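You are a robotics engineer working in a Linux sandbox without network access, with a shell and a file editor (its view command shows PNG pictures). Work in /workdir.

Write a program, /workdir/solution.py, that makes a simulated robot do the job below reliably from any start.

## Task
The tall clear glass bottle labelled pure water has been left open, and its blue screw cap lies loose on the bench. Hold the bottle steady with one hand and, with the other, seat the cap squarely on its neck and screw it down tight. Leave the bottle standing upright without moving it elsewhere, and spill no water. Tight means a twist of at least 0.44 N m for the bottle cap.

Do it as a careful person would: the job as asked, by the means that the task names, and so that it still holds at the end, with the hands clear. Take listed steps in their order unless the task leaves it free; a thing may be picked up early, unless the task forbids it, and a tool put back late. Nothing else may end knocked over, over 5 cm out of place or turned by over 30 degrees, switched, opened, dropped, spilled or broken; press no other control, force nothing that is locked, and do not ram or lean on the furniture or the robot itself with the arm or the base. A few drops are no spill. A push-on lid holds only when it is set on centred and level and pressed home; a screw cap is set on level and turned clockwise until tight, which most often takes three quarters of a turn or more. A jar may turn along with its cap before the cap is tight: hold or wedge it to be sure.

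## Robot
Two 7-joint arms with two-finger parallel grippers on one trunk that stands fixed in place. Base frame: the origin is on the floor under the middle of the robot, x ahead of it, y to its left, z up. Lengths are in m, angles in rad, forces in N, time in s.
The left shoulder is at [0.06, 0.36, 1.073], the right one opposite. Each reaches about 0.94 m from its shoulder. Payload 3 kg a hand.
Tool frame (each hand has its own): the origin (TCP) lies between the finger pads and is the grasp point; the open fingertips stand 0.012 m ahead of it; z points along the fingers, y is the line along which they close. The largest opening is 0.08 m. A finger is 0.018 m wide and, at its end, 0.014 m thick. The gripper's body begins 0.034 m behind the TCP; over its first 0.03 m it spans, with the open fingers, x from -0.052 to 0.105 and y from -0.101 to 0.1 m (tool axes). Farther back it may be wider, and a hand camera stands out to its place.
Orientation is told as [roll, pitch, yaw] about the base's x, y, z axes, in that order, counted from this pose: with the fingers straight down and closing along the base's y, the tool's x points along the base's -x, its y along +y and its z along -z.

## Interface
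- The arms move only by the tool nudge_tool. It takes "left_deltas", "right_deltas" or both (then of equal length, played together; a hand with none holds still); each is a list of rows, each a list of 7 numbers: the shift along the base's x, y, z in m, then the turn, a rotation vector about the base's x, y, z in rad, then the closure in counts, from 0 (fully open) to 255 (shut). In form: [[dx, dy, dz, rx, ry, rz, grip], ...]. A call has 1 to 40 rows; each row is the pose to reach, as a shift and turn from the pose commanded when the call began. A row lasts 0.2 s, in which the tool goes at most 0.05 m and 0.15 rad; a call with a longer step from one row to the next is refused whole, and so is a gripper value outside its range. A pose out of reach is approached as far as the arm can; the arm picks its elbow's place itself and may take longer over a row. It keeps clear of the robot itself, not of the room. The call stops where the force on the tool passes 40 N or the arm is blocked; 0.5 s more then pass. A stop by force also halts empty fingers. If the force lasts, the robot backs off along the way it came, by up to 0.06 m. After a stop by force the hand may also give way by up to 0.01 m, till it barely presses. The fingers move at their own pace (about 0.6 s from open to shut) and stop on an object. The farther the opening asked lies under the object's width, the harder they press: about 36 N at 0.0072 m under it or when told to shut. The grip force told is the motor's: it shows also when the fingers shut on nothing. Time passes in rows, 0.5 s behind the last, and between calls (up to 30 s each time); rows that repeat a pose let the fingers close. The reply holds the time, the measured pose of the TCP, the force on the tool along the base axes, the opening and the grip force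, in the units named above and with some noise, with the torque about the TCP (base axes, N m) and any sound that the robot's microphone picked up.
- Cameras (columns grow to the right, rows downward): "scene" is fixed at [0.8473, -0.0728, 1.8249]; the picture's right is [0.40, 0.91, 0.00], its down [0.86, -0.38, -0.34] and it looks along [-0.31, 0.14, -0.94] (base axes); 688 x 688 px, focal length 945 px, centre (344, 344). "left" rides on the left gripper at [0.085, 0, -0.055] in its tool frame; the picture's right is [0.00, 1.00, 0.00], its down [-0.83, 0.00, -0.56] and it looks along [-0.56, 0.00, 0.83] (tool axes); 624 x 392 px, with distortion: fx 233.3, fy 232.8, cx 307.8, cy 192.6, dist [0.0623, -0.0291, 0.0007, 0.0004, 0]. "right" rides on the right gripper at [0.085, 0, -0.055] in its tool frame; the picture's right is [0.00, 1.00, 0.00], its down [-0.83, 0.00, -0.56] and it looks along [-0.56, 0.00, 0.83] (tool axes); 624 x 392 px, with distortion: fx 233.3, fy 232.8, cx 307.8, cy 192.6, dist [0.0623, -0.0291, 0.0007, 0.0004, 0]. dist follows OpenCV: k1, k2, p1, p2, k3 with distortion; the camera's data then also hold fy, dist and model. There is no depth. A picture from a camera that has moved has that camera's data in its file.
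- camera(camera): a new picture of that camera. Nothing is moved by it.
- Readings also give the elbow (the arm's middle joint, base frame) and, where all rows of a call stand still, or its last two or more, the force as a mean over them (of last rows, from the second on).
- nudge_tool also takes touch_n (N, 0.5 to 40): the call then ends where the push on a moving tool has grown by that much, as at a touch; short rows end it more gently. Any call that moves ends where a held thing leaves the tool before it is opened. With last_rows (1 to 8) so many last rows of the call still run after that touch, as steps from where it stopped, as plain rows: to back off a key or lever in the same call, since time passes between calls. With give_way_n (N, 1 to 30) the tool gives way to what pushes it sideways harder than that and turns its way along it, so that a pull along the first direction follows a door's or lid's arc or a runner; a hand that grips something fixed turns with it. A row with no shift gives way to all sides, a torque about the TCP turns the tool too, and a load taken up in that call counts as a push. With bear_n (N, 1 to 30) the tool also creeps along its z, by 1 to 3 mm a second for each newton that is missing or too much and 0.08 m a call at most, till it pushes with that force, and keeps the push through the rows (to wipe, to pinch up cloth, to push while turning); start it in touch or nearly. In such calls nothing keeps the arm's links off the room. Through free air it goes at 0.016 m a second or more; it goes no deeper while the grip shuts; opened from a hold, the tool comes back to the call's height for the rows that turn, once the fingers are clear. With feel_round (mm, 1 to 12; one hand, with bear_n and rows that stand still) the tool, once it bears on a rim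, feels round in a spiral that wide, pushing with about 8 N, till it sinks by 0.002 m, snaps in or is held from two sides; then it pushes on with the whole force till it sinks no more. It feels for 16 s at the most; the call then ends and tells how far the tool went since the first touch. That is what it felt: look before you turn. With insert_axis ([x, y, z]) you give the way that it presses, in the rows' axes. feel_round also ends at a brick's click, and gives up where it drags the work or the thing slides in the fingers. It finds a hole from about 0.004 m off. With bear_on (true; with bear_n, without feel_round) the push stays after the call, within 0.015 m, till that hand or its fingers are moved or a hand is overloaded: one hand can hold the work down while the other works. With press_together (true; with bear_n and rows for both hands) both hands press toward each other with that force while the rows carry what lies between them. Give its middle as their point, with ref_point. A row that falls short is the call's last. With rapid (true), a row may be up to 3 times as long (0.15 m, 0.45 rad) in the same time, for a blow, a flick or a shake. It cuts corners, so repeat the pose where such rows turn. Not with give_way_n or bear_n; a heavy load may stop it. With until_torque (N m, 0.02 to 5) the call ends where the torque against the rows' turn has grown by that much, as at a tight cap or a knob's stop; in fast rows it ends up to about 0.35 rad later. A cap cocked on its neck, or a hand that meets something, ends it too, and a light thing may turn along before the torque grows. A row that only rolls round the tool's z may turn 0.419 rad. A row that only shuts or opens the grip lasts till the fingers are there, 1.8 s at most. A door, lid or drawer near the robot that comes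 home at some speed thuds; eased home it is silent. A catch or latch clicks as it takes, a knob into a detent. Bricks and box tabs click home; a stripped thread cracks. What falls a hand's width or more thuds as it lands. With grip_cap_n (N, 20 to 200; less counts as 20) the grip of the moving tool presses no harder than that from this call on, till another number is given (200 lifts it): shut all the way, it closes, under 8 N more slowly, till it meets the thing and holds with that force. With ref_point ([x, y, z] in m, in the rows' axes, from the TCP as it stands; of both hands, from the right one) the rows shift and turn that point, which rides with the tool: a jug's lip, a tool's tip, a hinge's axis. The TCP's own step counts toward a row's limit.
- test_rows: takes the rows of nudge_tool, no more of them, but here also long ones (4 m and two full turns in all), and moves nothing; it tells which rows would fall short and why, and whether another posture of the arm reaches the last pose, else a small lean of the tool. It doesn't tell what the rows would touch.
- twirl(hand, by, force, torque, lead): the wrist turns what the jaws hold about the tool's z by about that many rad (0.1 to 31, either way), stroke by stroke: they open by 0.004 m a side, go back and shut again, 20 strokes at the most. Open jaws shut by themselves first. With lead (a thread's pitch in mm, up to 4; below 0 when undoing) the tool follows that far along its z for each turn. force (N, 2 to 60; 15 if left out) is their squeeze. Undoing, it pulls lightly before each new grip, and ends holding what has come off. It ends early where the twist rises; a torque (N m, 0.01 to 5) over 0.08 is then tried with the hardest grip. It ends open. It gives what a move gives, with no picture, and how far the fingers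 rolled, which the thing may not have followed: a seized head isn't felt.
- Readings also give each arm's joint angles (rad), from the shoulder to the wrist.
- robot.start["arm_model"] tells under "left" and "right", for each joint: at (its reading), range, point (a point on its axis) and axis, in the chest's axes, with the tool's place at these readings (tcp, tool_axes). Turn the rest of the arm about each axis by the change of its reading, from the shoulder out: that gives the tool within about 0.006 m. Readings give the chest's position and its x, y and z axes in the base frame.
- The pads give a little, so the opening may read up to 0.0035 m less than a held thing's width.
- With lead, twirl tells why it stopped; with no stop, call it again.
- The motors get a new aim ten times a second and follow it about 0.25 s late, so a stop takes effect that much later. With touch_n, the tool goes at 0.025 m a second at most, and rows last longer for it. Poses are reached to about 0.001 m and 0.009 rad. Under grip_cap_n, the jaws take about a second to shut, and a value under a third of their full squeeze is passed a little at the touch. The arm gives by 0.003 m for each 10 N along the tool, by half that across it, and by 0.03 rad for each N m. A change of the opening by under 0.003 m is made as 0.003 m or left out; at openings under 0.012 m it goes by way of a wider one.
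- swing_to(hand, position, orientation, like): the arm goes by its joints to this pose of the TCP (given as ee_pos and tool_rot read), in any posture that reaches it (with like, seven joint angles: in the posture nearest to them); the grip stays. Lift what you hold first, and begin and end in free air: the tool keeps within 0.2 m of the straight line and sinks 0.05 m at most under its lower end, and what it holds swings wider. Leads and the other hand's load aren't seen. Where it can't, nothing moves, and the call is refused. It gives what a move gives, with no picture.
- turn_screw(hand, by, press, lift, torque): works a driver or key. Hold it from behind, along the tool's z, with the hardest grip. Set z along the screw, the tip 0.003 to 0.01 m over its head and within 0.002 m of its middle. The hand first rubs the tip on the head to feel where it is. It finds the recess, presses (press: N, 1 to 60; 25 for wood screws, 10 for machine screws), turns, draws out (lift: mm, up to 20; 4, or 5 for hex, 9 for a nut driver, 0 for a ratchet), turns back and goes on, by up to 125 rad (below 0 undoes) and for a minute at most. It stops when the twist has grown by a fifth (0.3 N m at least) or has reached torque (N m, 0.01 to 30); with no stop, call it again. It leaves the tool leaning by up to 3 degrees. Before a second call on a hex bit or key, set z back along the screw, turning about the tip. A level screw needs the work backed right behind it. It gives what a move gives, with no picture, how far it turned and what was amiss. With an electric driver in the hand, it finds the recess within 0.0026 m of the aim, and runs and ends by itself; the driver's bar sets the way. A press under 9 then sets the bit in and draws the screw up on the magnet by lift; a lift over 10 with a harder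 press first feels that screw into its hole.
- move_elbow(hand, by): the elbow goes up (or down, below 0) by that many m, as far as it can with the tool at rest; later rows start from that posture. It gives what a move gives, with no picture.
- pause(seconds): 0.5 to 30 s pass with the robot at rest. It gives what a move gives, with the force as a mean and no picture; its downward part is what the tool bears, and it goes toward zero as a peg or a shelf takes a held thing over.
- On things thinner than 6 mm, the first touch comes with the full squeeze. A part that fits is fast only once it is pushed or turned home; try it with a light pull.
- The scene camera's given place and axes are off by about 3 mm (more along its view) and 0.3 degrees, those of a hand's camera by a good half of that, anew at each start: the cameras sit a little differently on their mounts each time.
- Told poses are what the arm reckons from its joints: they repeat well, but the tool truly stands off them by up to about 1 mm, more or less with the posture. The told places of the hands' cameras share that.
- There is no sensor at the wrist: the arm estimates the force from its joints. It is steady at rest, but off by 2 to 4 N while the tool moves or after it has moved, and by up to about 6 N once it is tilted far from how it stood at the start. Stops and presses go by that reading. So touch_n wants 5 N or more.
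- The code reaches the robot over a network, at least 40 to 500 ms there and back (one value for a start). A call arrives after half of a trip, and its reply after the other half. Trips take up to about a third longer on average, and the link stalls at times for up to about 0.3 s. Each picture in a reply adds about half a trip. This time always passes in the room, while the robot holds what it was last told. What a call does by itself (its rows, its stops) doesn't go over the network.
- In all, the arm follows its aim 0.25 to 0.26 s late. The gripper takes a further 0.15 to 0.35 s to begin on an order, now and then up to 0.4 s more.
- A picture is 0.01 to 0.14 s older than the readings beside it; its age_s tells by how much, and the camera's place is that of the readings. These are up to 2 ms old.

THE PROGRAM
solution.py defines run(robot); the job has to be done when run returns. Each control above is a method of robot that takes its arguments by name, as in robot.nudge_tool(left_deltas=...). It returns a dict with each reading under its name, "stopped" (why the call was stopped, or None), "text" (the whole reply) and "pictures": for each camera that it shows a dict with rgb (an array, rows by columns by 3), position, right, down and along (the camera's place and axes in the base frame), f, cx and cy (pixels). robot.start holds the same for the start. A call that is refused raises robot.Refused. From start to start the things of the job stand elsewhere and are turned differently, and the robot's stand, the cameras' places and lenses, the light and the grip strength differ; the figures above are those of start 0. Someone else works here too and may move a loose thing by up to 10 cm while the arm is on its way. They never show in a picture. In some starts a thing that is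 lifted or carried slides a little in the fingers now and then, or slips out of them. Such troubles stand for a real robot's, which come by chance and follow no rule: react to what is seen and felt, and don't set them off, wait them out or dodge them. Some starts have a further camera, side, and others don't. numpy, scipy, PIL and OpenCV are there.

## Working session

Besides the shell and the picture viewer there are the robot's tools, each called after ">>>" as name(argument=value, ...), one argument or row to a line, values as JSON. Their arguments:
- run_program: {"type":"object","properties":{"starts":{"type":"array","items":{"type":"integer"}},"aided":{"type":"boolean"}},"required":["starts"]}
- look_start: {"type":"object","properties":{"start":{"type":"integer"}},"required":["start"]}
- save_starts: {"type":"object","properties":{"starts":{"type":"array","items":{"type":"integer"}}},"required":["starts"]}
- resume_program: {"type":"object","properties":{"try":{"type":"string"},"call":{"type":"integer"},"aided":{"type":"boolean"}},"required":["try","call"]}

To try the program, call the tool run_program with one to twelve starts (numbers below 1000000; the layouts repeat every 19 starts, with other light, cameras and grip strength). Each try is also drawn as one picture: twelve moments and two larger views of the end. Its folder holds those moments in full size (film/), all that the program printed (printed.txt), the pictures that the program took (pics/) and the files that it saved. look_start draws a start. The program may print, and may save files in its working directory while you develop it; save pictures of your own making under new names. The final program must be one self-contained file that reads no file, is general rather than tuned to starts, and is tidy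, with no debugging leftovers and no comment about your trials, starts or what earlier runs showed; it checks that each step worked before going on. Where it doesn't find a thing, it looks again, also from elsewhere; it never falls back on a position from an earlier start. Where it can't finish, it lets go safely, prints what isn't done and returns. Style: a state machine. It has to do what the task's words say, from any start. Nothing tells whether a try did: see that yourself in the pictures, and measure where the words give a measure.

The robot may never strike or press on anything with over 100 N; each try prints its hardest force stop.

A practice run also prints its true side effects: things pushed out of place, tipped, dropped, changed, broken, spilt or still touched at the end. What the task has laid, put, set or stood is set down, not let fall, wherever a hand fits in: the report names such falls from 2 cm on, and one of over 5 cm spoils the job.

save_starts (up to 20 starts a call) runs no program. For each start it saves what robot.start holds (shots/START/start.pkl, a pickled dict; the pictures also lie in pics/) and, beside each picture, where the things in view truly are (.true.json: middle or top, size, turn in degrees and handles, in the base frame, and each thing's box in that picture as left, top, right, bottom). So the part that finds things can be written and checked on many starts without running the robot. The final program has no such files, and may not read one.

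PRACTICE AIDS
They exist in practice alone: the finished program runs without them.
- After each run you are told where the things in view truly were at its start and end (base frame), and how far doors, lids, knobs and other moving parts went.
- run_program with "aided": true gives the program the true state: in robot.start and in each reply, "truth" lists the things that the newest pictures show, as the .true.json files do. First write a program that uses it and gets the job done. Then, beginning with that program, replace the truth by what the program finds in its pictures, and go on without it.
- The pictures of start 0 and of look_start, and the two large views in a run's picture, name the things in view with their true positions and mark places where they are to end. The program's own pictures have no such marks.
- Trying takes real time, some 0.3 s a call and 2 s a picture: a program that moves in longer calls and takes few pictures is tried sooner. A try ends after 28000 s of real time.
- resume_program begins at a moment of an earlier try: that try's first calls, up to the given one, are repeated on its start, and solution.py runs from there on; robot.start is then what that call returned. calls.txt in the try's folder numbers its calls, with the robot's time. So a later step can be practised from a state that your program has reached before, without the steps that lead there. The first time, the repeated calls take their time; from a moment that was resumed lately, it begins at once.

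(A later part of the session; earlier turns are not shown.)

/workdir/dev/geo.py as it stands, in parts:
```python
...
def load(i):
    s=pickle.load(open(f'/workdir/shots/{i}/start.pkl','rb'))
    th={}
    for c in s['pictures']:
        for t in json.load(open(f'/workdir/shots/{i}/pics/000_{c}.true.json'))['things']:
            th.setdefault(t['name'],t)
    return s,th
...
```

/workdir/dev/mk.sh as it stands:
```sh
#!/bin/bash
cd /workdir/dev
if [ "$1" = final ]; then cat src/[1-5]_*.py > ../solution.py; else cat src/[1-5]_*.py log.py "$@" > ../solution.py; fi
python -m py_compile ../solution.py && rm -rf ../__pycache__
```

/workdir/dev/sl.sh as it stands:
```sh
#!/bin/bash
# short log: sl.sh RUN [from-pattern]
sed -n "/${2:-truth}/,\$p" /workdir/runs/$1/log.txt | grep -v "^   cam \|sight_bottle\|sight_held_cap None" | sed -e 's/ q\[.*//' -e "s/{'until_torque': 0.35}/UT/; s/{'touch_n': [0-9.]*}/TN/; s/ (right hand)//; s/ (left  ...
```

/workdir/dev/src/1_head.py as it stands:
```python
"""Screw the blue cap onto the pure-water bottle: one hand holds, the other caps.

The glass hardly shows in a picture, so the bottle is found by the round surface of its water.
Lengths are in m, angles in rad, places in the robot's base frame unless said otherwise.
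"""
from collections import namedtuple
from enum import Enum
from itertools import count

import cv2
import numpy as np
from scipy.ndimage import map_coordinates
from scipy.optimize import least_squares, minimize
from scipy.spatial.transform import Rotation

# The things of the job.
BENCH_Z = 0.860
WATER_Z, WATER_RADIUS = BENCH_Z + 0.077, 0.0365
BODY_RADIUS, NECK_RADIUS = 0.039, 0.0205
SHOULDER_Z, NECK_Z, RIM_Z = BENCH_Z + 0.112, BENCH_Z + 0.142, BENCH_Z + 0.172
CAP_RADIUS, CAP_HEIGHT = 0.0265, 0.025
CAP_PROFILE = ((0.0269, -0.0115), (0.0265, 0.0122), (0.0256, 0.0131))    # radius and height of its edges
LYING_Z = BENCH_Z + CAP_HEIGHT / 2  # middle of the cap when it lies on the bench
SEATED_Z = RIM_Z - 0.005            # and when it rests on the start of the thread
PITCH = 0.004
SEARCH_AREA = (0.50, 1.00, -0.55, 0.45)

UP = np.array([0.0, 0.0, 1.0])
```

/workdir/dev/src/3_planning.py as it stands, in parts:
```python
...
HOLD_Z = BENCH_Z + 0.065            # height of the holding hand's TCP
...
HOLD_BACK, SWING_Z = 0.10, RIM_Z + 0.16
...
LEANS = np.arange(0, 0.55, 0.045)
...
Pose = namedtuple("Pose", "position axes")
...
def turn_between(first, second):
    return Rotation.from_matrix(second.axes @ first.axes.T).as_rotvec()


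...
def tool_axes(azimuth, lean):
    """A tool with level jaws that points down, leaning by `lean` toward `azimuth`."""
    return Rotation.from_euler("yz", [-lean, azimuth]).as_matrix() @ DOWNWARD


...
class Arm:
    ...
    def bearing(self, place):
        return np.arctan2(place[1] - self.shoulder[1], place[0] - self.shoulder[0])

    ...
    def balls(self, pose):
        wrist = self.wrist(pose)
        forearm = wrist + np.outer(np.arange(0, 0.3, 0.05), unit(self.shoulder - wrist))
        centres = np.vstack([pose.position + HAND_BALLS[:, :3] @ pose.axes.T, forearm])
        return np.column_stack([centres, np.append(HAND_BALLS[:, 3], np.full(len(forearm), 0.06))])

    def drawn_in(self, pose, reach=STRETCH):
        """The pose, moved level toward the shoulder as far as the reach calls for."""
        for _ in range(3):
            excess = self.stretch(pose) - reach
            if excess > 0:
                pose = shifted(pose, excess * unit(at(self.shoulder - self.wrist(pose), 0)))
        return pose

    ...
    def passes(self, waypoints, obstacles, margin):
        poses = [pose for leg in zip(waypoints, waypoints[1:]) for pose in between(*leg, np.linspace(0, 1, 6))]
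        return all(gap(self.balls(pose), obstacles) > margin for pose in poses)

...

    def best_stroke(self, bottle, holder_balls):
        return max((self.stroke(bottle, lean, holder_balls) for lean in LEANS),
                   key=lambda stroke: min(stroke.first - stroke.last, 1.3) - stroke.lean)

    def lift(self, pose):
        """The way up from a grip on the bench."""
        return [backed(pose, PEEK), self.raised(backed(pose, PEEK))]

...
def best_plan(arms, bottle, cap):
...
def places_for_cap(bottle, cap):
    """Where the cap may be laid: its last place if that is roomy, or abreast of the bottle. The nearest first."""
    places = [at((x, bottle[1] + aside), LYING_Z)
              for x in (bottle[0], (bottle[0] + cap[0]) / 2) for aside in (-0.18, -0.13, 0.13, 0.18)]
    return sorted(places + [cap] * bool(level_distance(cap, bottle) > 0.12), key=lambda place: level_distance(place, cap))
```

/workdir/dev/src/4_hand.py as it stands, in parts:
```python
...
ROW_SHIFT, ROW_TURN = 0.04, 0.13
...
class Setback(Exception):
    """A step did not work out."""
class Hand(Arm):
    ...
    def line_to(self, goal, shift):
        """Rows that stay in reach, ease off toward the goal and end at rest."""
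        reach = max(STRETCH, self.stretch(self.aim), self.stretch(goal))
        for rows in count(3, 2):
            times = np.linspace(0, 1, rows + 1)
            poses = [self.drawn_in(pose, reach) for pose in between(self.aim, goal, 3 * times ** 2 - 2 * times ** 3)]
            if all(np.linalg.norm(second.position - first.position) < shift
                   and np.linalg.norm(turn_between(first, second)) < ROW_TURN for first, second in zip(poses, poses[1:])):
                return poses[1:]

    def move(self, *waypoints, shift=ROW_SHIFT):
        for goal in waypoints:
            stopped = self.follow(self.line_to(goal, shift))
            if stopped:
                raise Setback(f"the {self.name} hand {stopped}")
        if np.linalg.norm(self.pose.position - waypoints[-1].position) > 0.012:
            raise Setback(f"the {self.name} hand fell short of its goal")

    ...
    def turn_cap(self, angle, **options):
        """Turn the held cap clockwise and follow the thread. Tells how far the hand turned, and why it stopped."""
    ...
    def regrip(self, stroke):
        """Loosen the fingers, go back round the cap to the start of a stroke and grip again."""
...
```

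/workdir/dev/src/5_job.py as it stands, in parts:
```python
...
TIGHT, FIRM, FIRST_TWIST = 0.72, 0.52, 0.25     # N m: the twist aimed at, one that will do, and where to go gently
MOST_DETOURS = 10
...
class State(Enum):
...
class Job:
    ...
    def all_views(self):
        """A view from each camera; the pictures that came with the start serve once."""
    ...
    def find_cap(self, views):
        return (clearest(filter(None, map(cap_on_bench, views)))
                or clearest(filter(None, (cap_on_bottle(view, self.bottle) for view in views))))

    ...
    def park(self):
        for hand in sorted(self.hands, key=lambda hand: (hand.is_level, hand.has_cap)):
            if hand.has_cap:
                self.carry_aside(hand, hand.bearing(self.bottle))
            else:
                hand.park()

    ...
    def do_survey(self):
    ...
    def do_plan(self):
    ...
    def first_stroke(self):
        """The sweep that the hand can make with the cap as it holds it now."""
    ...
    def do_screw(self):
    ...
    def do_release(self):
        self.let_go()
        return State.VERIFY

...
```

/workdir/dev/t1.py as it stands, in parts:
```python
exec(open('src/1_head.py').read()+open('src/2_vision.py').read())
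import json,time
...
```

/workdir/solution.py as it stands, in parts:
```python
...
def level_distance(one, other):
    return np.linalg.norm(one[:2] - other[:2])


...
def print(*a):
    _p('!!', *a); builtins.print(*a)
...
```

```bash
cd /workdir/dev; ./sl.sh 023_start32 do_survey | grep -v "search\|water" | cut -c1-190; python scr.py '018*' | tail -12 | cut -c1-220
```

```text
== do_survey
 find_bottle [ 0.756 -0.158 0.937]
 capfit (([ 0.7563,-0.1591, 1.0258]),([7.5,3.9]),1.0)
 capfit (([ 0.7554,-0.1627, 1.0201]),([-0.3, 0.2]),0.93)
 find_cap Cap(centre=([ 0.7563,-0.1591, 1.0258]),axis=([0.1306,0.0679,0.9891]),seen=np.float64(1.0))
== do_plan
 plan [ 0.756 -0.158 0.937] [ 0.7563 -0.1591 1.0258] capper right hold az -54 True pick 79 lean 0
== do_hold
 192.8 l n1 p[0.4797,0.3596,1.2429] r[0.0,0.002,0.004] F[1.0,-0.5,2.2] Mz -0.01/-0.01 w0.08 tle[0.752,-0.159,0.946]y34t0 cap[0.752,-0.159,1.023]y-37t0 
 197.2 l swing0 p[0.6911,-0.0691,1.1919] r[1.253,1.571,-2.829] F[-0.6,1.8,2.8] Mz -0.17/0.05 w0.08 tle[0.752,-0.159,0.946]y34t0 cap[0.752,-0.159,1.023]y-37t0 
 find_bottle [ 0.754 -0.158 0.937]
 capfit (([ 0.7564,-0.1595, 1.0237]),([5.7,4.8]),1.0)
 capfit (([ 0.7522,-0.1603, 1.0215]),([-1.4, 1.8]),1.0)
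 find_cap Cap(centre=([ 0.7564,-0.1595, 1.0237]),axis=([0.0989,0.0834,0.9916]),seen=np.float64(1.0))
 203.2 l n5 p[0.6916,-0.0692,1.0921] r[2.932,1.571,-1.152] F[-0.5,2.1,3.0] Mz -0.05/0.05 w0.08 tle[0.752,-0.159,0.946]y34t0 cap[0.752,-0.159,1.023]y-37t0 
 205.8 l n5 p[0.7108,-0.1031,0.9948] r[-2.513,1.571,-0.314] F[-0.5,1.2,1.6] Mz 0.05/0.09 w0.08 tle[0.752,-0.159,0.946]y34t0 cap[0.752,-0.159,1.023]y-37t0 
 207.9 l n3 p[0.7226,-0.1193,0.9244] r[3.0,1.571,-1.086] F[-0.4,2.7,2.6] Mz -0.23/0.1 w0.08 tle[0.752,-0.159,0.946]y34t0 cap[0.752,-0.159,1.023]y-37t0 
 212.2 l n14 TN p[0.7463,-0.1516,0.9248] r[0.173,1.571,2.372] F[-2.2,1.9,3.1] Mz 0.04/0.13 w0.08 tle[0.752,-0.159,0.946]y34t0 cap[0.752,-0.159,1.023]y-37t0 
 214.2 l n1 p[0.7464,-0.1515,0.925] r[1.147,1.571,-2.939] F[-3.0,2.3,3.1] Mz -0.01/0.11 w0.077 tle[0.752,-0.159,0.946]y34t0 cap[0.752,-0.159,1.023]y-37t0 
== do_pick
 216.0 r n1 p[0.4799,-0.3605,1.2431] r[0.004,-0.003,0.009] F[-1.9,-0.7,0.4] Mz 0.11/0.02 w0.0704 tle[0.752,-0.159,0.946]y34t0 cap[0.752,-0.159,1.023]y-37t0 
 220.2 r n17 p[0.7565,-0.1591,1.1088] r[-0.002,0.007,1.382] F[-1.4,-0.3,0.1] Mz 0.11/0.03 w0.0704 tle[0.752,-0.159,0.946]y34t0 cap[0.752,-0.159,1.023]y-37t0 
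 capfit (([ 0.7519,-0.1567, 1.0241]),([-0.4,-0.3]),1.0)
 find_cap Cap(centre=([ 0.7519,-0.1567, 1.0241]),axis=([-0.0062,-0.005 , 1. ]),seen=np.float64(1.0))
 222.9 r n3 p[0.7513,-0.1565,1.0726] r[-0.002,0.007,1.38] F[-2.2,-1.4,1.8] Mz 0.1/-0.03 w0.0704 tle[0.752,-0.159,0.946]y34t0 cap[0.752,-0.159,1.023]y-37t0 
 capfit (([ 0.752 ,-0.1578, 1.0237]),([-0.4,-0.8]),1.0)
 228.1 r n16 TN p[0.7522,-0.1579,1.0272] r[-0.002,0.007,1.38] F[-1.1,-0.3,0.1] Mz 0.16/-0.06 w0.0704 tle[0.752,-0.159,0.946]y34t0 cap[0.752,-0.159,1.023]y-37t0 
 230.0 r n1 p[0.7524,-0.1579,1.0274] r[-0.002,0.007,1.38] F[-0.7,-0.4,-0.1] Mz 0.14/0.05 w0.0528 tle[0.752,-0.159,0.946]y34t0 cap[0.752,-0.159,1.023]y-37t0 
== do_screw
 231.1 r n1 p[0.7522,-0.1578,1.0274] r[0.0,0.007,1.349] F[-0.7,-1.7,0.4] Mz 0.94/-0.72 w0.0528 tle[0.752,-0.159,0.946]y32t0 cap[0.752,-0.159,1.023]y-38t0 
== do_release
 232.3 r n1 p[0.7521,-0.1578,1.0274] r[0.0,0.007,1.32] F[-0.8,-1.5,-0.3] Mz 0.12/0.02 w0.0708 tle[0.752,-0.159,0.946]y34t0 cap[0.752,-0.159,1.023]y-37t0 
 233.7 r n3 p[0.7527,-0.1575,1.0626] r[-0.002,0.007,1.32] F[-1.5,-0.8,-0.1] Mz -0.09/-0.01 w0.0708 tle[0.752,-0.159,0.946]y34t0 cap[0.752,-0.159,1.023]y-37t0 
 235.2 l n1 p[0.7462,-0.1515,0.925] r[1.273,1.571,-2.813] F[-1.5,1.8,2.4] Mz 0.03/-0.1 w0.08 tle[0.752,-0.159,0.946]y34t0 cap[0.752,-0.159,1.023]y-37t0 
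 237.1 l n5 p[0.7233,-0.1187,0.9249] r[2.067,1.571,-2.014] F[-0.6,0.5,2.2] Mz -0.13/-0.08 w0.08 tle[0.752,-0.159,0.946]y34t0 cap[0.752,-0.159,1.023]y-37t0 
 238.6 l n3 p[0.6875,-0.0706,0.9749] r[1.881,1.571,-2.201] F[1.0,3.3,2.0] Mz -0.31/0.15 w0.08 tle[0.752,-0.159,0.946]y34t0 cap[0.752,-0.159,1.023]y-37t0 
== do_verify
 capfit (([ 0.7513,-0.1586, 1.0226]),([-0.2,-0. ]),0.98)
 capfit (([ 0.7518,-0.158 , 1.0241]),([-0.4,-0.3]),1.0)
 242.4 r n3 p[0.7521,-0.1582,1.0873] r[-0.002,0.007,1.32] F[-1.0,-1.0,-1.4] Mz -0.04/-0.3 w0.0708 tle[0.752,-0.159,0.946]y34t0 cap[0.752,-0.159,1.023]y-37t0 
 246.7 r n17 p[0.4806,-0.3601,1.2427] r[-0.007,-0.002,-0.002] F[0.0,-0.7,0.2] Mz 0.1/-0.26 w0.0708 tle[0.752,-0.159,0.946]y34t0 cap[0.752,-0.159,1.023]y-37t0 
 249.3 l n9 p[0.6877,-0.071,1.1924] r[1.384,1.571,-2.697] F[1.8,1.3,2.3] Mz -0.47/0.18 w0.08 tle[0.752,-0.159,0.946]y34t0 cap[0.752,-0.159,1.023]y-37t0 
 253.6 l swing0 p[0.4793,0.3606,1.243] r[0.0,-0.002,0.002] F[-0.4,-0.8,0.6] Mz 0.06/0.07 w0.08 tle[0.752,-0.159,0.946]y34t0 cap[0.752,-0.159,1.023]y-37t0 
!! The cap is screwed down tight.
018:25 zero (0.11, -0.11) 0.03/-0.07 -0.03/-0.04 -0.02/0.03 -0.01/-0.02 
     U60:-39/-44 60:42/46 63:54/47 64:61/49 66:61/51 67b2:76/60 67b2:64/53 69b2:73/62 70b2:85/72 R7/28
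018:26 zero (-0.04, 0.08) 0.07/0.09 0.04/0.13 0.02/0.14 0.02/0.22 
     U45:-32/-34 45:44/35 46:56/39 48:54/45 49:71/47 50:71/46 51:72/56 52:71/64 R-4/7
018:27 zero (-0.06, 0.07) 
    
018:29 zero (0.03, 0.06) 0.14/-0.14 0.06/-0.05 -0.01/-0.03 0.00/-0.11 0.12/-0.10 0.04/-0.13 0.06/-0.16 0.08/-0.15 
     U43:-12/-8 44b2:67/48 46b2:71/48 46b3:64/46 48b3:62/40 49b4:77/54 49b5:66/60 49b6:78/67 49b6:62/63 49b6:56/67 49b6:61/72 49b6:49/69 49b6:56/73 50b7:64/73 50b7:82/84 R12/-0
018:30 zero (0.08, 0.08) 0.04/0.21 -0.09/0.27 -0.14/0.15 -0.16/0.09 -0.10/0.06 -0.19/0.21 0.07/0.31 0.00/0.22 0.14/0.21 0.12/0.22 0.22/0.23 0.18/0.28 0.13/0.19 -0.13/0.20 
     U42:-42/-58 43:36/18 45:44/23 47:56/29 48:63/30 49:64/38 50:63/44 50b2:64/34 52b2:77/42 R1/-31
018:31 zero (0.02, -0.01) -0.11/-0.17 -0.04/-0.15 -0.08/-0.11 0.06/-0.04 
     U41:-11/-12 42:36/36 45:44/46 47:55/57 48:55/64 48b2:60/62 50b2:58/63 51b2:65/77 52b2:54/71 52b2:63/76 52b2:59/73 52b2:53/72 53b2:71/85 R-3/3
```

```bash
cd /workdir/dev; ./mk.sh final; cd ..; python -m pyflakes solution.py 2>&1 | head; awk 'length>120{print FILENAME": "FNR": "length}' solution.py; wc -l solution.py; python - <<'E'
import ast,re
s=open('/workdir/solution.py').read(); t=ast.parse(s)
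names=set()
for n in ast.walk(t):
    if isinstance(n,(ast.FunctionDef,ast.ClassDef)): names.add(n.name)
for n in t.body:
    if isinstance(n,ast.Assign):
        for x in ast.walk(n.targets[0]):
            if isinstance(x,ast.Name): names.add(x.id)
    if isinstance(n,(ast.Import,ast.ImportFrom)): names|={a.asname or a.name for a in n.names}
print([n for n in names if len(re.findall(r'\b'+n+r'\b',s))<2 and not n.startswith('do_')])
E
sed -n '/# -* the job/,$p' solution.py
```

```text
python3.13: No module named pyflakes
solution.py: 493: 122
solution.py: 577: 122
solution.py: 912: 121
1030 solution.py
[]
# ---------------------------------------------------------------------------- the job

TIGHT, FIRM, FIRST_TWIST = 0.72, 0.52, 0.25     # N m: the twist aimed at, one that will do, and where to go gently
MOST_DETOURS = 10
LOOKOUTS = ((0.58, 0.14, 1.24), (0.66, 0.30, 1.18), (0.60, 0.00, 1.16))


class State(Enum):
    SURVEY, PLAN, HOLD, PICK, SEAT, SCREW, RELEASE, VERIFY, DONE = range(9)
    RECOVER, RELAY, TURN_OVER, GIVE_UP = range(9, 13)


class Job:
    """The state machine. Each do_ method carries out one state and returns the next, or raises a Setback."""

    def __init__(self, robot):
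        readings = dict(robot.start)
        self.hands = [Hand(robot, name, readings) for name in ("left", "right")]
        self.pictures = {"scene": None, "left": None, "right": None, **robot.start["pictures"]}
        self.bottle = self.cap = self.plan = None
        self.upside_down = False        # whether the cap in the hand seems to be so

    def run(self):
        state, detours = State.SURVEY, 0
        while state is not State.DONE:
            try:
                state = getattr(self, "do_" + state.name.lower())()
            except Setback as setback:
                print(f"{state.name}: {setback}")
                state = State.RECOVER
            if state in (State.RECOVER, State.RELAY):
                detours += 1
                if detours > MOST_DETOURS:
                    state = State.GIVE_UP

    @property
    def carrier(self):
        return next((hand for hand in self.hands if hand.has_cap), None)

    def on_neck(self, cap):
        return level_distance(cap, self.bottle) < 0.01 and NECK_Z < cap[2] < SEATED_Z + 0.005

    # -- looking

    def all_views(self):
        """A view from each camera; the pictures that came with the start serve once."""
        hands = {hand.name: hand for hand in self.hands}
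        pictures, self.pictures = self.pictures, dict.fromkeys(self.pictures)
        views = []
        for name, picture in pictures.items():
            picture = picture or self.hands[0].call("camera", camera=name)["pictures"][name]
            views.append(hands[name].view_of(picture) if name in hands else View(picture))
        return views

    def find_bottle(self, views):
        place, score = search_water(views, SEARCH_AREA)
        return place if score > 1.1 else None

    def find_cap(self, views):
        return (clearest(filter(None, map(cap_on_bench, views)))
                or clearest(filter(None, (cap_on_bottle(view, self.bottle) for view in views))))

    def sight_bottle(self, hand, radius):
        """Where a hand's camera sees the bottle, near its last known place."""
        view = hand.look()
        x, y = self.bottle[:2]
        place, _ = search_water([view], (x - radius, x + radius, y - radius, y + radius))
        centre, seen = fit_water(view, place)
        return centre if seen > 0.6 else None

    def confirm_cap(self, cap, slack):
        if cap is None or level_distance(cap.centre, self.cap) > slack:
            raise Setback("the cap isn't where it was")
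        self.cap = cap.centre

    def check_places(self):
        """Before a hand goes down: make sure that neither thing is seen at another place."""
        views = self.all_views()
        bottle = self.find_bottle(views)
        if bottle is not None and level_distance(bottle, self.bottle) > 0.025:
            raise Setback("the bottle has been moved")
        cap = None if self.carrier else self.find_cap(views)
        if cap and level_distance(cap.centre, self.cap) > 0.025:
            raise Setback("the cap has been moved")

    # -- handling the cap

    def take_cap(self, hand, azimuth, lean):
        def grip():
            return pick_pose(self.cap, self.bottle, azimuth, lean)

        hand.set_jaws(ROUND_CAP)
        hand.move(hand.drawn_in(drawn_back(grip())))
        if not any(other.grips(BODY_RADIUS) for other in self.hands):
            self.check_places()
        self.confirm_cap(self.find_cap([hand.look()]), 0.02)
        hand.move(backed(grip(), PEEK))
        self.confirm_cap(cap_near(hand.look(), self.cap), 0.008)
        if hand.feel(grip(), 8):
            raise Setback("the hand met something on its way to the cap")
        hand.grip_cap(self.cap, lean)

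    def lay_cap(self, hand, places):
        """Set the held cap down at the first of the places where the hand feels the bench under it."""
        for place in places:
            grip = hand.bench_grip(place, hand.load.lean, self.bottle)
            if grip is None:
                continue
            hand.move(hand.raised(hand.carrying(place, grip[0])), hand.carrying(place + PEEK * UP, grip[0]))
            hand.check_cap()
            if hand.feel(hand.carrying(place - 0.012 * UP, grip[0])) and hand.cap_centre[2] < LYING_Z + 0.01:
                hand.set_jaws(ROUND_CAP)
                hand.back_off()
                hand.park()
                return
            hand.move(*hand.lift(hand.aim))
        raise Setback("there is no place to lay the cap")

    def let_go(self):
        """Open the hands and back them off, the upper one first. A cap that would fall is kept."""
        for hand in sorted(self.hands, key=lambda hand: hand.is_level):
            if hand.closure != OPEN and (not hand.has_cap or self.on_neck(hand.cap_centre)):
                hand.set_jaws(OPEN if hand.is_level else ROUND_CAP)
            hand.back_off()

    def carry_aside(self, hand, azimuth):
        """Wait with the cap over the bench, on the hand's own side of the bottle."""
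        hand.rise()
        pose = hand.carrying(self.bottle - [0, 0.08 * hand.inward, 0], azimuth)
        hand.move(hand.raised(pose, max(hand.aim.position[2], TRANSIT_Z)))

    def park(self):
        for hand in sorted(self.hands, key=lambda hand: (hand.is_level, hand.has_cap)):
            if hand.has_cap:
                self.carry_aside(hand, hand.bearing(self.bottle))
            else:
                hand.park()

    # -- states

    def do_survey(self):
        lookouts = [(hand, np.array(place) * [1, -hand.inward, 1]) for place in LOOKOUTS
                    for hand in self.hands if not hand.has_cap]
        for hand, place in [(None, None)] + lookouts:
            if hand:
                hand.move(hand.raised(Pose(place, tool_axes(hand.bearing(place), 0)), place[2]))
            views = self.all_views()
            if hand:
                hand.park()
            missing, bottle = "bottle", self.find_bottle(views)
            if bottle is not None:
                missing, self.bottle = "cap", bottle
                if self.carrier:
                    return State.PLAN
                if cap := self.find_cap(views):
                    self.cap = cap.centre
                    return State.PLAN
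        raise Setback(f"the {missing} is not to be seen")

    def do_plan(self):
        if self.carrier:
            return State.TURN_OVER if self.upside_down else State.RELAY
        self.upside_down = False
        self.plan = best_plan(self.hands, self.bottle, self.cap)
        if self.plan is None:
            return State.RELAY
        (self.plan.capper if self.plan.hold_first else self.plan.holder).park()
        return State.HOLD if self.plan.hold_first else State.PICK

    def do_relay(self):
        """Lay the cap at a place from which it can be taken to the bottle."""
        places = [place for place in places_for_cap(self.bottle, self.cap) if best_plan(self.hands, self.bottle, place)]
        if not places:
            raise Setback("the bottle is out of the reach of one hand")
        if not self.carrier:
            grips = [(lean + grip[1], hand, grip[0], lean) for hand in self.hands for lean in LEANS
                     if (grip := hand.bench_grip(self.cap, lean, self.bottle))
                     and any(hand.bench_grip(place, lean, self.bottle) for place in places)]
            if not grips:
                raise Setback("the cap is out of reach")
            _, hand, azimuth, lean = min(grips, key=lambda grip: grip[0])
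            self.park()
            self.take_cap(hand, azimuth, lean)
            hand.move(*hand.lift(hand.aim))
        self.lay_cap(self.carrier, places)
        return State.SURVEY

    def do_turn_over(self):
        """Pass the cap to the other hand, which takes it from the opposite side with its jaws across."""
        giver = self.carrier
        taker, = (hand for hand in self.hands if hand is not giver)
        meeting = np.array([min(max(self.bottle[0], self.cap[0]), 0.78), 0, RIM_Z + 0.13])
        giver.check_cap()
        taker.set_jaws(ROUND_CAP)
        giver.move(giver.raised(giver.aim, meeting[2]),
                   sideways(giver.carrying(np.zeros(3), -giver.inward * np.pi / 2), giver.inward, meeting))
        giver.check_cap()
        centre, lean = giver.cap_centre, LEANS[5]
        taker.move(*(sideways(cap_pose(back * UP, 0, lean), taker.inward, centre) for back in (0.12, 0.04)))
        if taker.feel(sideways(cap_pose(np.zeros(3), 0, lean), taker.inward, centre), 8):
            raise Setback("the hands met before the cap was between the fingers")
        taker.grip_cap(centre, lean)
        self.upside_down = False
        giver.set_jaws(ROUND_CAP)
        giver.back_off()
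        self.park()
        return State.PLAN

    def do_hold(self):
        hand, azimuth = self.plan.holder, self.plan.hold_azimuth
        hand.set_jaws(OPEN)
        hand.swing(hold_pose(self.bottle, azimuth, HOLD_BACK, SWING_Z), hand.wrist_up_joints(self.bottle))
        self.check_places()
        for back, height, slack in ((HOLD_BACK, RIM_Z + 0.06, 0.02), (0.06, HOLD_Z + 0.07, 0.01), (0.04, HOLD_Z, 0.005)):
            hand.move(hold_pose(self.bottle, azimuth, back, height))
            seen = self.sight_bottle(hand, 0.025)
            if seen is None and height == HOLD_Z:
                continue
            if seen is None or level_distance(seen, self.bottle) > slack:
                raise Setback("the bottle isn't where it was")
            self.bottle = seen
        if hand.feel(hold_pose(self.bottle, azimuth)):
            raise Setback("the holding hand met something")
        hand.set_jaws(SHUT)
        seen = self.sight_bottle(hand, 0.01)
        if seen is None or not hand.grips(BODY_RADIUS):
            raise Setback("the bottle isn't in the grip")
        position, axes = hand.pose
        self.bottle = seen - ((seen - position) @ axes[:, 1]) * axes[:, 1]
        return State.PICK if self.plan.hold_first else State.SEAT

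    def first_stroke(self):
        """The sweep that the hand can make with the cap as it holds it now."""
        capper, holder = self.plan.capper, self.plan.holder
        if not capper.has_cap:
            raise Setback("the cap has slipped out of the fingers")
        holder_balls = holder.balls(hold_pose(self.bottle, self.plan.hold_azimuth))
        for reach in (STRETCH, FULL_STRETCH):
            stroke = capper.stroke(self.bottle, capper.load.lean, holder_balls, reach)
            if stroke.first > stroke.last:
                return stroke
        raise Setback("the neck can't be reached with the cap held this way")

    def do_pick(self):
        hand = self.plan.capper
        self.take_cap(hand, self.plan.pick_azimuth, self.plan.lean)
        if self.on_neck(self.cap):
            return State.SCREW
        hand.move(*hand.lift(hand.aim))
        if self.plan.hold_first:
            return State.SEAT
        self.carry_aside(hand, self.first_stroke().first)
        return State.HOLD

    def do_seat(self):
        hand = self.plan.capper
        hand.move(hand.raised(hand.carrying(self.bottle, self.first_stroke().first)))
        hand.check_cap()
        on_rim = 0
        for aside in np.vstack([np.zeros((2, 3)), 0.003 * circle(4)]):
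            azimuth, neck, lean = self.first_stroke().first, self.bottle + aside, hand.load.lean
            hand.move(hand.carrying(at(neck, HOVER_Z), azimuth))
            touched = hand.feel(hand.carrying(at(neck, SEATED_Z - 0.008), azimuth))
            hand.check_cap()
            if touched and self.on_neck(hand.cap_centre) and hand.load.lean == lean:
                return State.SCREW
            on_rim += hand.cap_centre[2] > RIM_Z + CAP_HEIGHT / 4
            hand.move(hand.carrying(at(neck, HOVER_Z), azimuth))
        self.upside_down = on_rim >= 5
        raise Setback("the cap doesn't go onto the neck")

    def do_screw(self):
        capper, holder = self.plan.capper, self.plan.holder
        stroke, later_stroke = self.first_stroke(), capper.best_stroke(self.bottle, holder.balls(holder.pose))
        unloaded = [capper.twist - holder.twist]
        turned, twist, gentle_until, firm_since = 0.0, 0.0, 0.08, None
        while turned < 5 * np.pi:
            room = capper.azimuth - stroke.last
            if room < 0.05:
                stroke = later_stroke
                capper.regrip(stroke)
                unloaded.append(capper.twist - holder.twist)
                continue
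            if turned < gentle_until:
                step, stopped = capper.turn_cap(np.clip((TIGHT + 0.2 - twist) / 14, 0.02, 0.06))
            else:
                step, stopped = capper.turn_cap(room, until_torque=0.35)
            turned += step
            twist = (capper.twist - holder.twist - np.mean(unloaded)) / 2
            if stopped or twist > FIRST_TWIST:
                gentle_until = turned + 0.3
            if twist > FIRM and firm_since is None:
                firm_since = turned
            if twist > TIGHT or (twist > FIRM and turned > firm_since + 0.35):
                self.cap = capper.cap_centre
                return State.RELEASE
        raise Setback("the cap doesn't get tight")

    def do_release(self):
        self.let_go()
        return State.VERIFY

    def do_verify(self):
        caps = [cap for hand in self.hands if (cap := cap_near(hand.look(), self.cap))]
        if not caps:
            raise Setback("the cap is not to be seen on the bottle")
        centre, axis = np.mean([cap[:2] for cap in caps], axis=0)
        if not self.on_neck(centre) or centre[2] > SEATED_Z - PITCH / 4 or axis @ UP < np.cos(0.08):
            raise Setback("the cap doesn't sit square and low on the neck")
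        self.park()
        print("The cap is screwed down tight.")
        return State.DONE

    def do_recover(self):
        self.let_go()
        self.park()
        return State.SURVEY

    def do_give_up(self):
        print("Not done: the cap is not screwed down tight on the bottle.")
        try:
            self.let_go()
            self.park()
            if self.carrier:
                self.lay_cap(self.carrier, places_for_cap(self.bottle, self.cap))
        except Setback as setback:
            print(f"The hands are not clear: {setback}")
        return State.DONE


def run(robot):
    Job(robot).run()
```

```bash
cd /workdir/dev; python - <<'E'
p='src/3_planning.py'; s=open(p).read()
old=s[s.index("    def best_stroke(self"):s.index("    def lift(self")]
new='''    def best_stroke(self, bottle, holder_balls):
        strokes = [self.stroke(bottle, lean, holder_balls) for lean in LEANS]
        return max((stroke for stroke in strokes if stroke.first > stroke.last),
                   key=lambda stroke: min(stroke.first - stroke.last, 1.3) - stroke.lean, default=None)

'''
s=s.replace(old,new)
s=s.replace('''    """Where the cap may be laid: its last place if that is roomy, or abreast of the bottle. The nearest first."""''','''    """Where the cap may be laid, the nearest first: its last place if that is roomy, or abreast of the bottle."""''')
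open(p,'w').write(s)

p='src/4_hand.py'; s=open(p).read()
old=s[s.index("            if all(np.linalg.norm(second.position - first.position) < shift"):s.index("                return poses[1:]")]
new='''            if all(np.linalg.norm(second.position - first.position) < shift
                   and np.linalg.norm(turn_between(first, second)) < ROW_TURN for first, second in pairwise(poses)):
'''
s=s.replace(old,new)
open(p,'w').write(s)
p='src/1_head.py'; s=open(p).read()
s=s.replace("from itertools import count\n","from itertools import count, pairwise\n")
open(p,'w').write(s)
p='src/3_planning.py'; s=open(p).read()
s=s.replace("for leg in zip(waypoints, waypoints[1:]) for pose","for leg in pairwise(waypoints) for pose")
open(p,'w').write(s)

p='src/5_job.py'; s=open(p).read()
s=s.replace('''MOST_DETOURS = 10
''','''MOST_TURN, MOST_SCREW_STEPS, MOST_DETOURS = 5 * np.pi, 150, 10
HOLD_STOPS = ((HOLD_BACK, RIM_Z + 0.06, 0.02), (0.06, HOLD_Z + 0.07, 0.01), (0.04, HOLD_Z, 0.005))
''')
s=s.replace("for back, height, slack in ((HOLD_BACK, RIM_Z + 0.06, 0.02), (0.06, HOLD_Z + 0.07, 0.01), (0.04, HOLD_Z, 0.005)):","for back, height, slack in HOLD_STOPS:")
s=s.replace('''HOLD_STOPS = (''','''
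# Where the holding hand stops for a look: distance from its grip, height, and how far the bottle may be off.
HOLD_STOPS = (''')
s=s.replace('''LOOKOUTS = (''','''# Where the left hand goes to look for a missing thing; the right hand goes to the mirrored places.
LOOKOUTS = (''')
old=s[s.index("class State(Enum):"):s.index("class Job:")]
new='''class State(Enum):
    SURVEY = "find the bottle and the cap"
    PLAN = "choose the hands' roles and grips"
    HOLD = "take hold of the bottle"
    PICK = "take the cap"
    SEAT = "set the cap level on the neck"
    SCREW = "turn the cap clockwise until it is tight"
    RELEASE = "let go of both"
    VERIFY = "see that the cap sits square and low, and clear the hands"
    RECOVER = "let go and withdraw for a fresh look"
    RELAY = "lay the cap at a better place"
    TURN_OVER = "right a cap that is upside down"
    GIVE_UP = "leave things safe"
    DONE = "end"


'''
s=s.replace(old,new)
old=s[s.index("    def do_survey(self):"):s.index("    def do_plan(self):")]
new='''    def do_survey(self):
        for views in self.looks_around():
            missing, bottle = "bottle", self.find_bottle(views)
            if bottle is not None:
                missing, self.bottle = "cap", bottle
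                if self.carrier:
                    return State.PLAN
                if cap := self.find_cap(views):
                    self.cap = cap.centre
                    return State.PLAN
        raise Setback(f"the {missing} is not to be seen")

'''
s=s.replace(old,new)
s=s.replace('''    def find_bottle(self, views):''','''    def looks_around(self):
        """The views as the hands stand, then with a free hand at one lookout after another."""
        yield self.all_views()
        for x, y, z in LOOKOUTS:
            for hand in self.hands:
                if not hand.has_cap:
                    place = np.array([x, -hand.inward * y, z])
                    hand.move(hand.drawn_in(Pose(place, tool_axes(hand.bearing(place), 0))))
                    views = self.all_views()
                    hand.park()
                    yield views

    def find_bottle(self, views):''')
old=s[s.index("    def do_screw(self):"):s.index("    def do_release(self):")]
new='''    def do_screw(self):
        """The twist is read as the mean of what the two arms feel, each against its reading without load."""
        capper, holder = self.plan.capper, self.plan.holder
        stroke = self.first_stroke()
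        later_stroke = capper.best_stroke(self.bottle, holder.balls(holder.pose)) or stroke
        unloaded = [capper.twist - holder.twist]
        turned, twist, gentle_until, firm_since = 0.0, 0.0, 0.08, None
        for _ in range(MOST_SCREW_STEPS):
            if capper.azimuth - stroke.last < 0.05:
                stroke = later_stroke
                capper.regrip(stroke)
                unloaded.append(capper.twist - holder.twist)
            if turned < gentle_until:
                step, stopped = capper.turn_cap(np.clip((TIGHT + 0.2 - twist) / 14, 0.02, 0.06))
            else:
                step, stopped = capper.turn_cap(capper.azimuth - stroke.last, until_torque=0.35)
            turned += step
            twist = (capper.twist - holder.twist - np.mean(unloaded)) / 2
            if stopped or twist > FIRST_TWIST:
                gentle_until = turned + 0.3
            if twist > FIRM and firm_since is None:
                firm_since = turned
            if twist > TIGHT or (twist > FIRM and turned > firm_since + 0.35):
                self.cap = capper.cap_centre
                return State.RELEASE
            if turned > MOST_TURN:
                break
        raise Setback("the cap doesn't get tight")

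'''
s=s.replace(old,new)
s=s.replace('''        """Lay the cap at a place from which it can be taken to the bottle."""
        places = [place for place in places_for_cap(self.bottle, self.cap) if best_plan(self.hands, self.bottle, place)]
''','''        places = [place for place in places_for_cap(self.bottle, self.cap)
                  if best_plan(self.hands, self.bottle, place)]
''')
s=s.replace('''        self.upside_down = on_rim >= 5
''','''        self.upside_down = on_rim >= 5      # its two ends look alike, but the closed one stops on the rim
''')
open(p,'w').write(s)
E
./mk.sh final; cd ..; awk 'length>120{print FILENAME": "FNR": "$0}' solution.py; wc -l solution.py
```

```text
solution.py: 494:     return sorted(places + [cap] * bool(level_distance(cap, bottle) > 0.12), key=lambda place: level_distance(place, cap))
1053 solution.py
```

```bash
cd /workdir/dev; python - <<'E'
p='src/3_planning.py'; s=open(p).read()
s=s.replace('''    return sorted(places + [cap] * bool(level_distance(cap, bottle) > 0.12), key=lambda place: level_distance(place, cap))
''','''    if level_distance(cap, bottle) > 0.12:
        places.append(cap)
    return sorted(places, key=lambda place: level_distance(place, cap))
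''')
open(p,'w').write(s)
E
./mk.sh final; cd ..; awk 'length>120{print FILENAME": "FNR": "$0}' solution.py; md5sum solution.py
```

```text
6be3dd6a731638611802d8d44fd8c92f  solution.py
```

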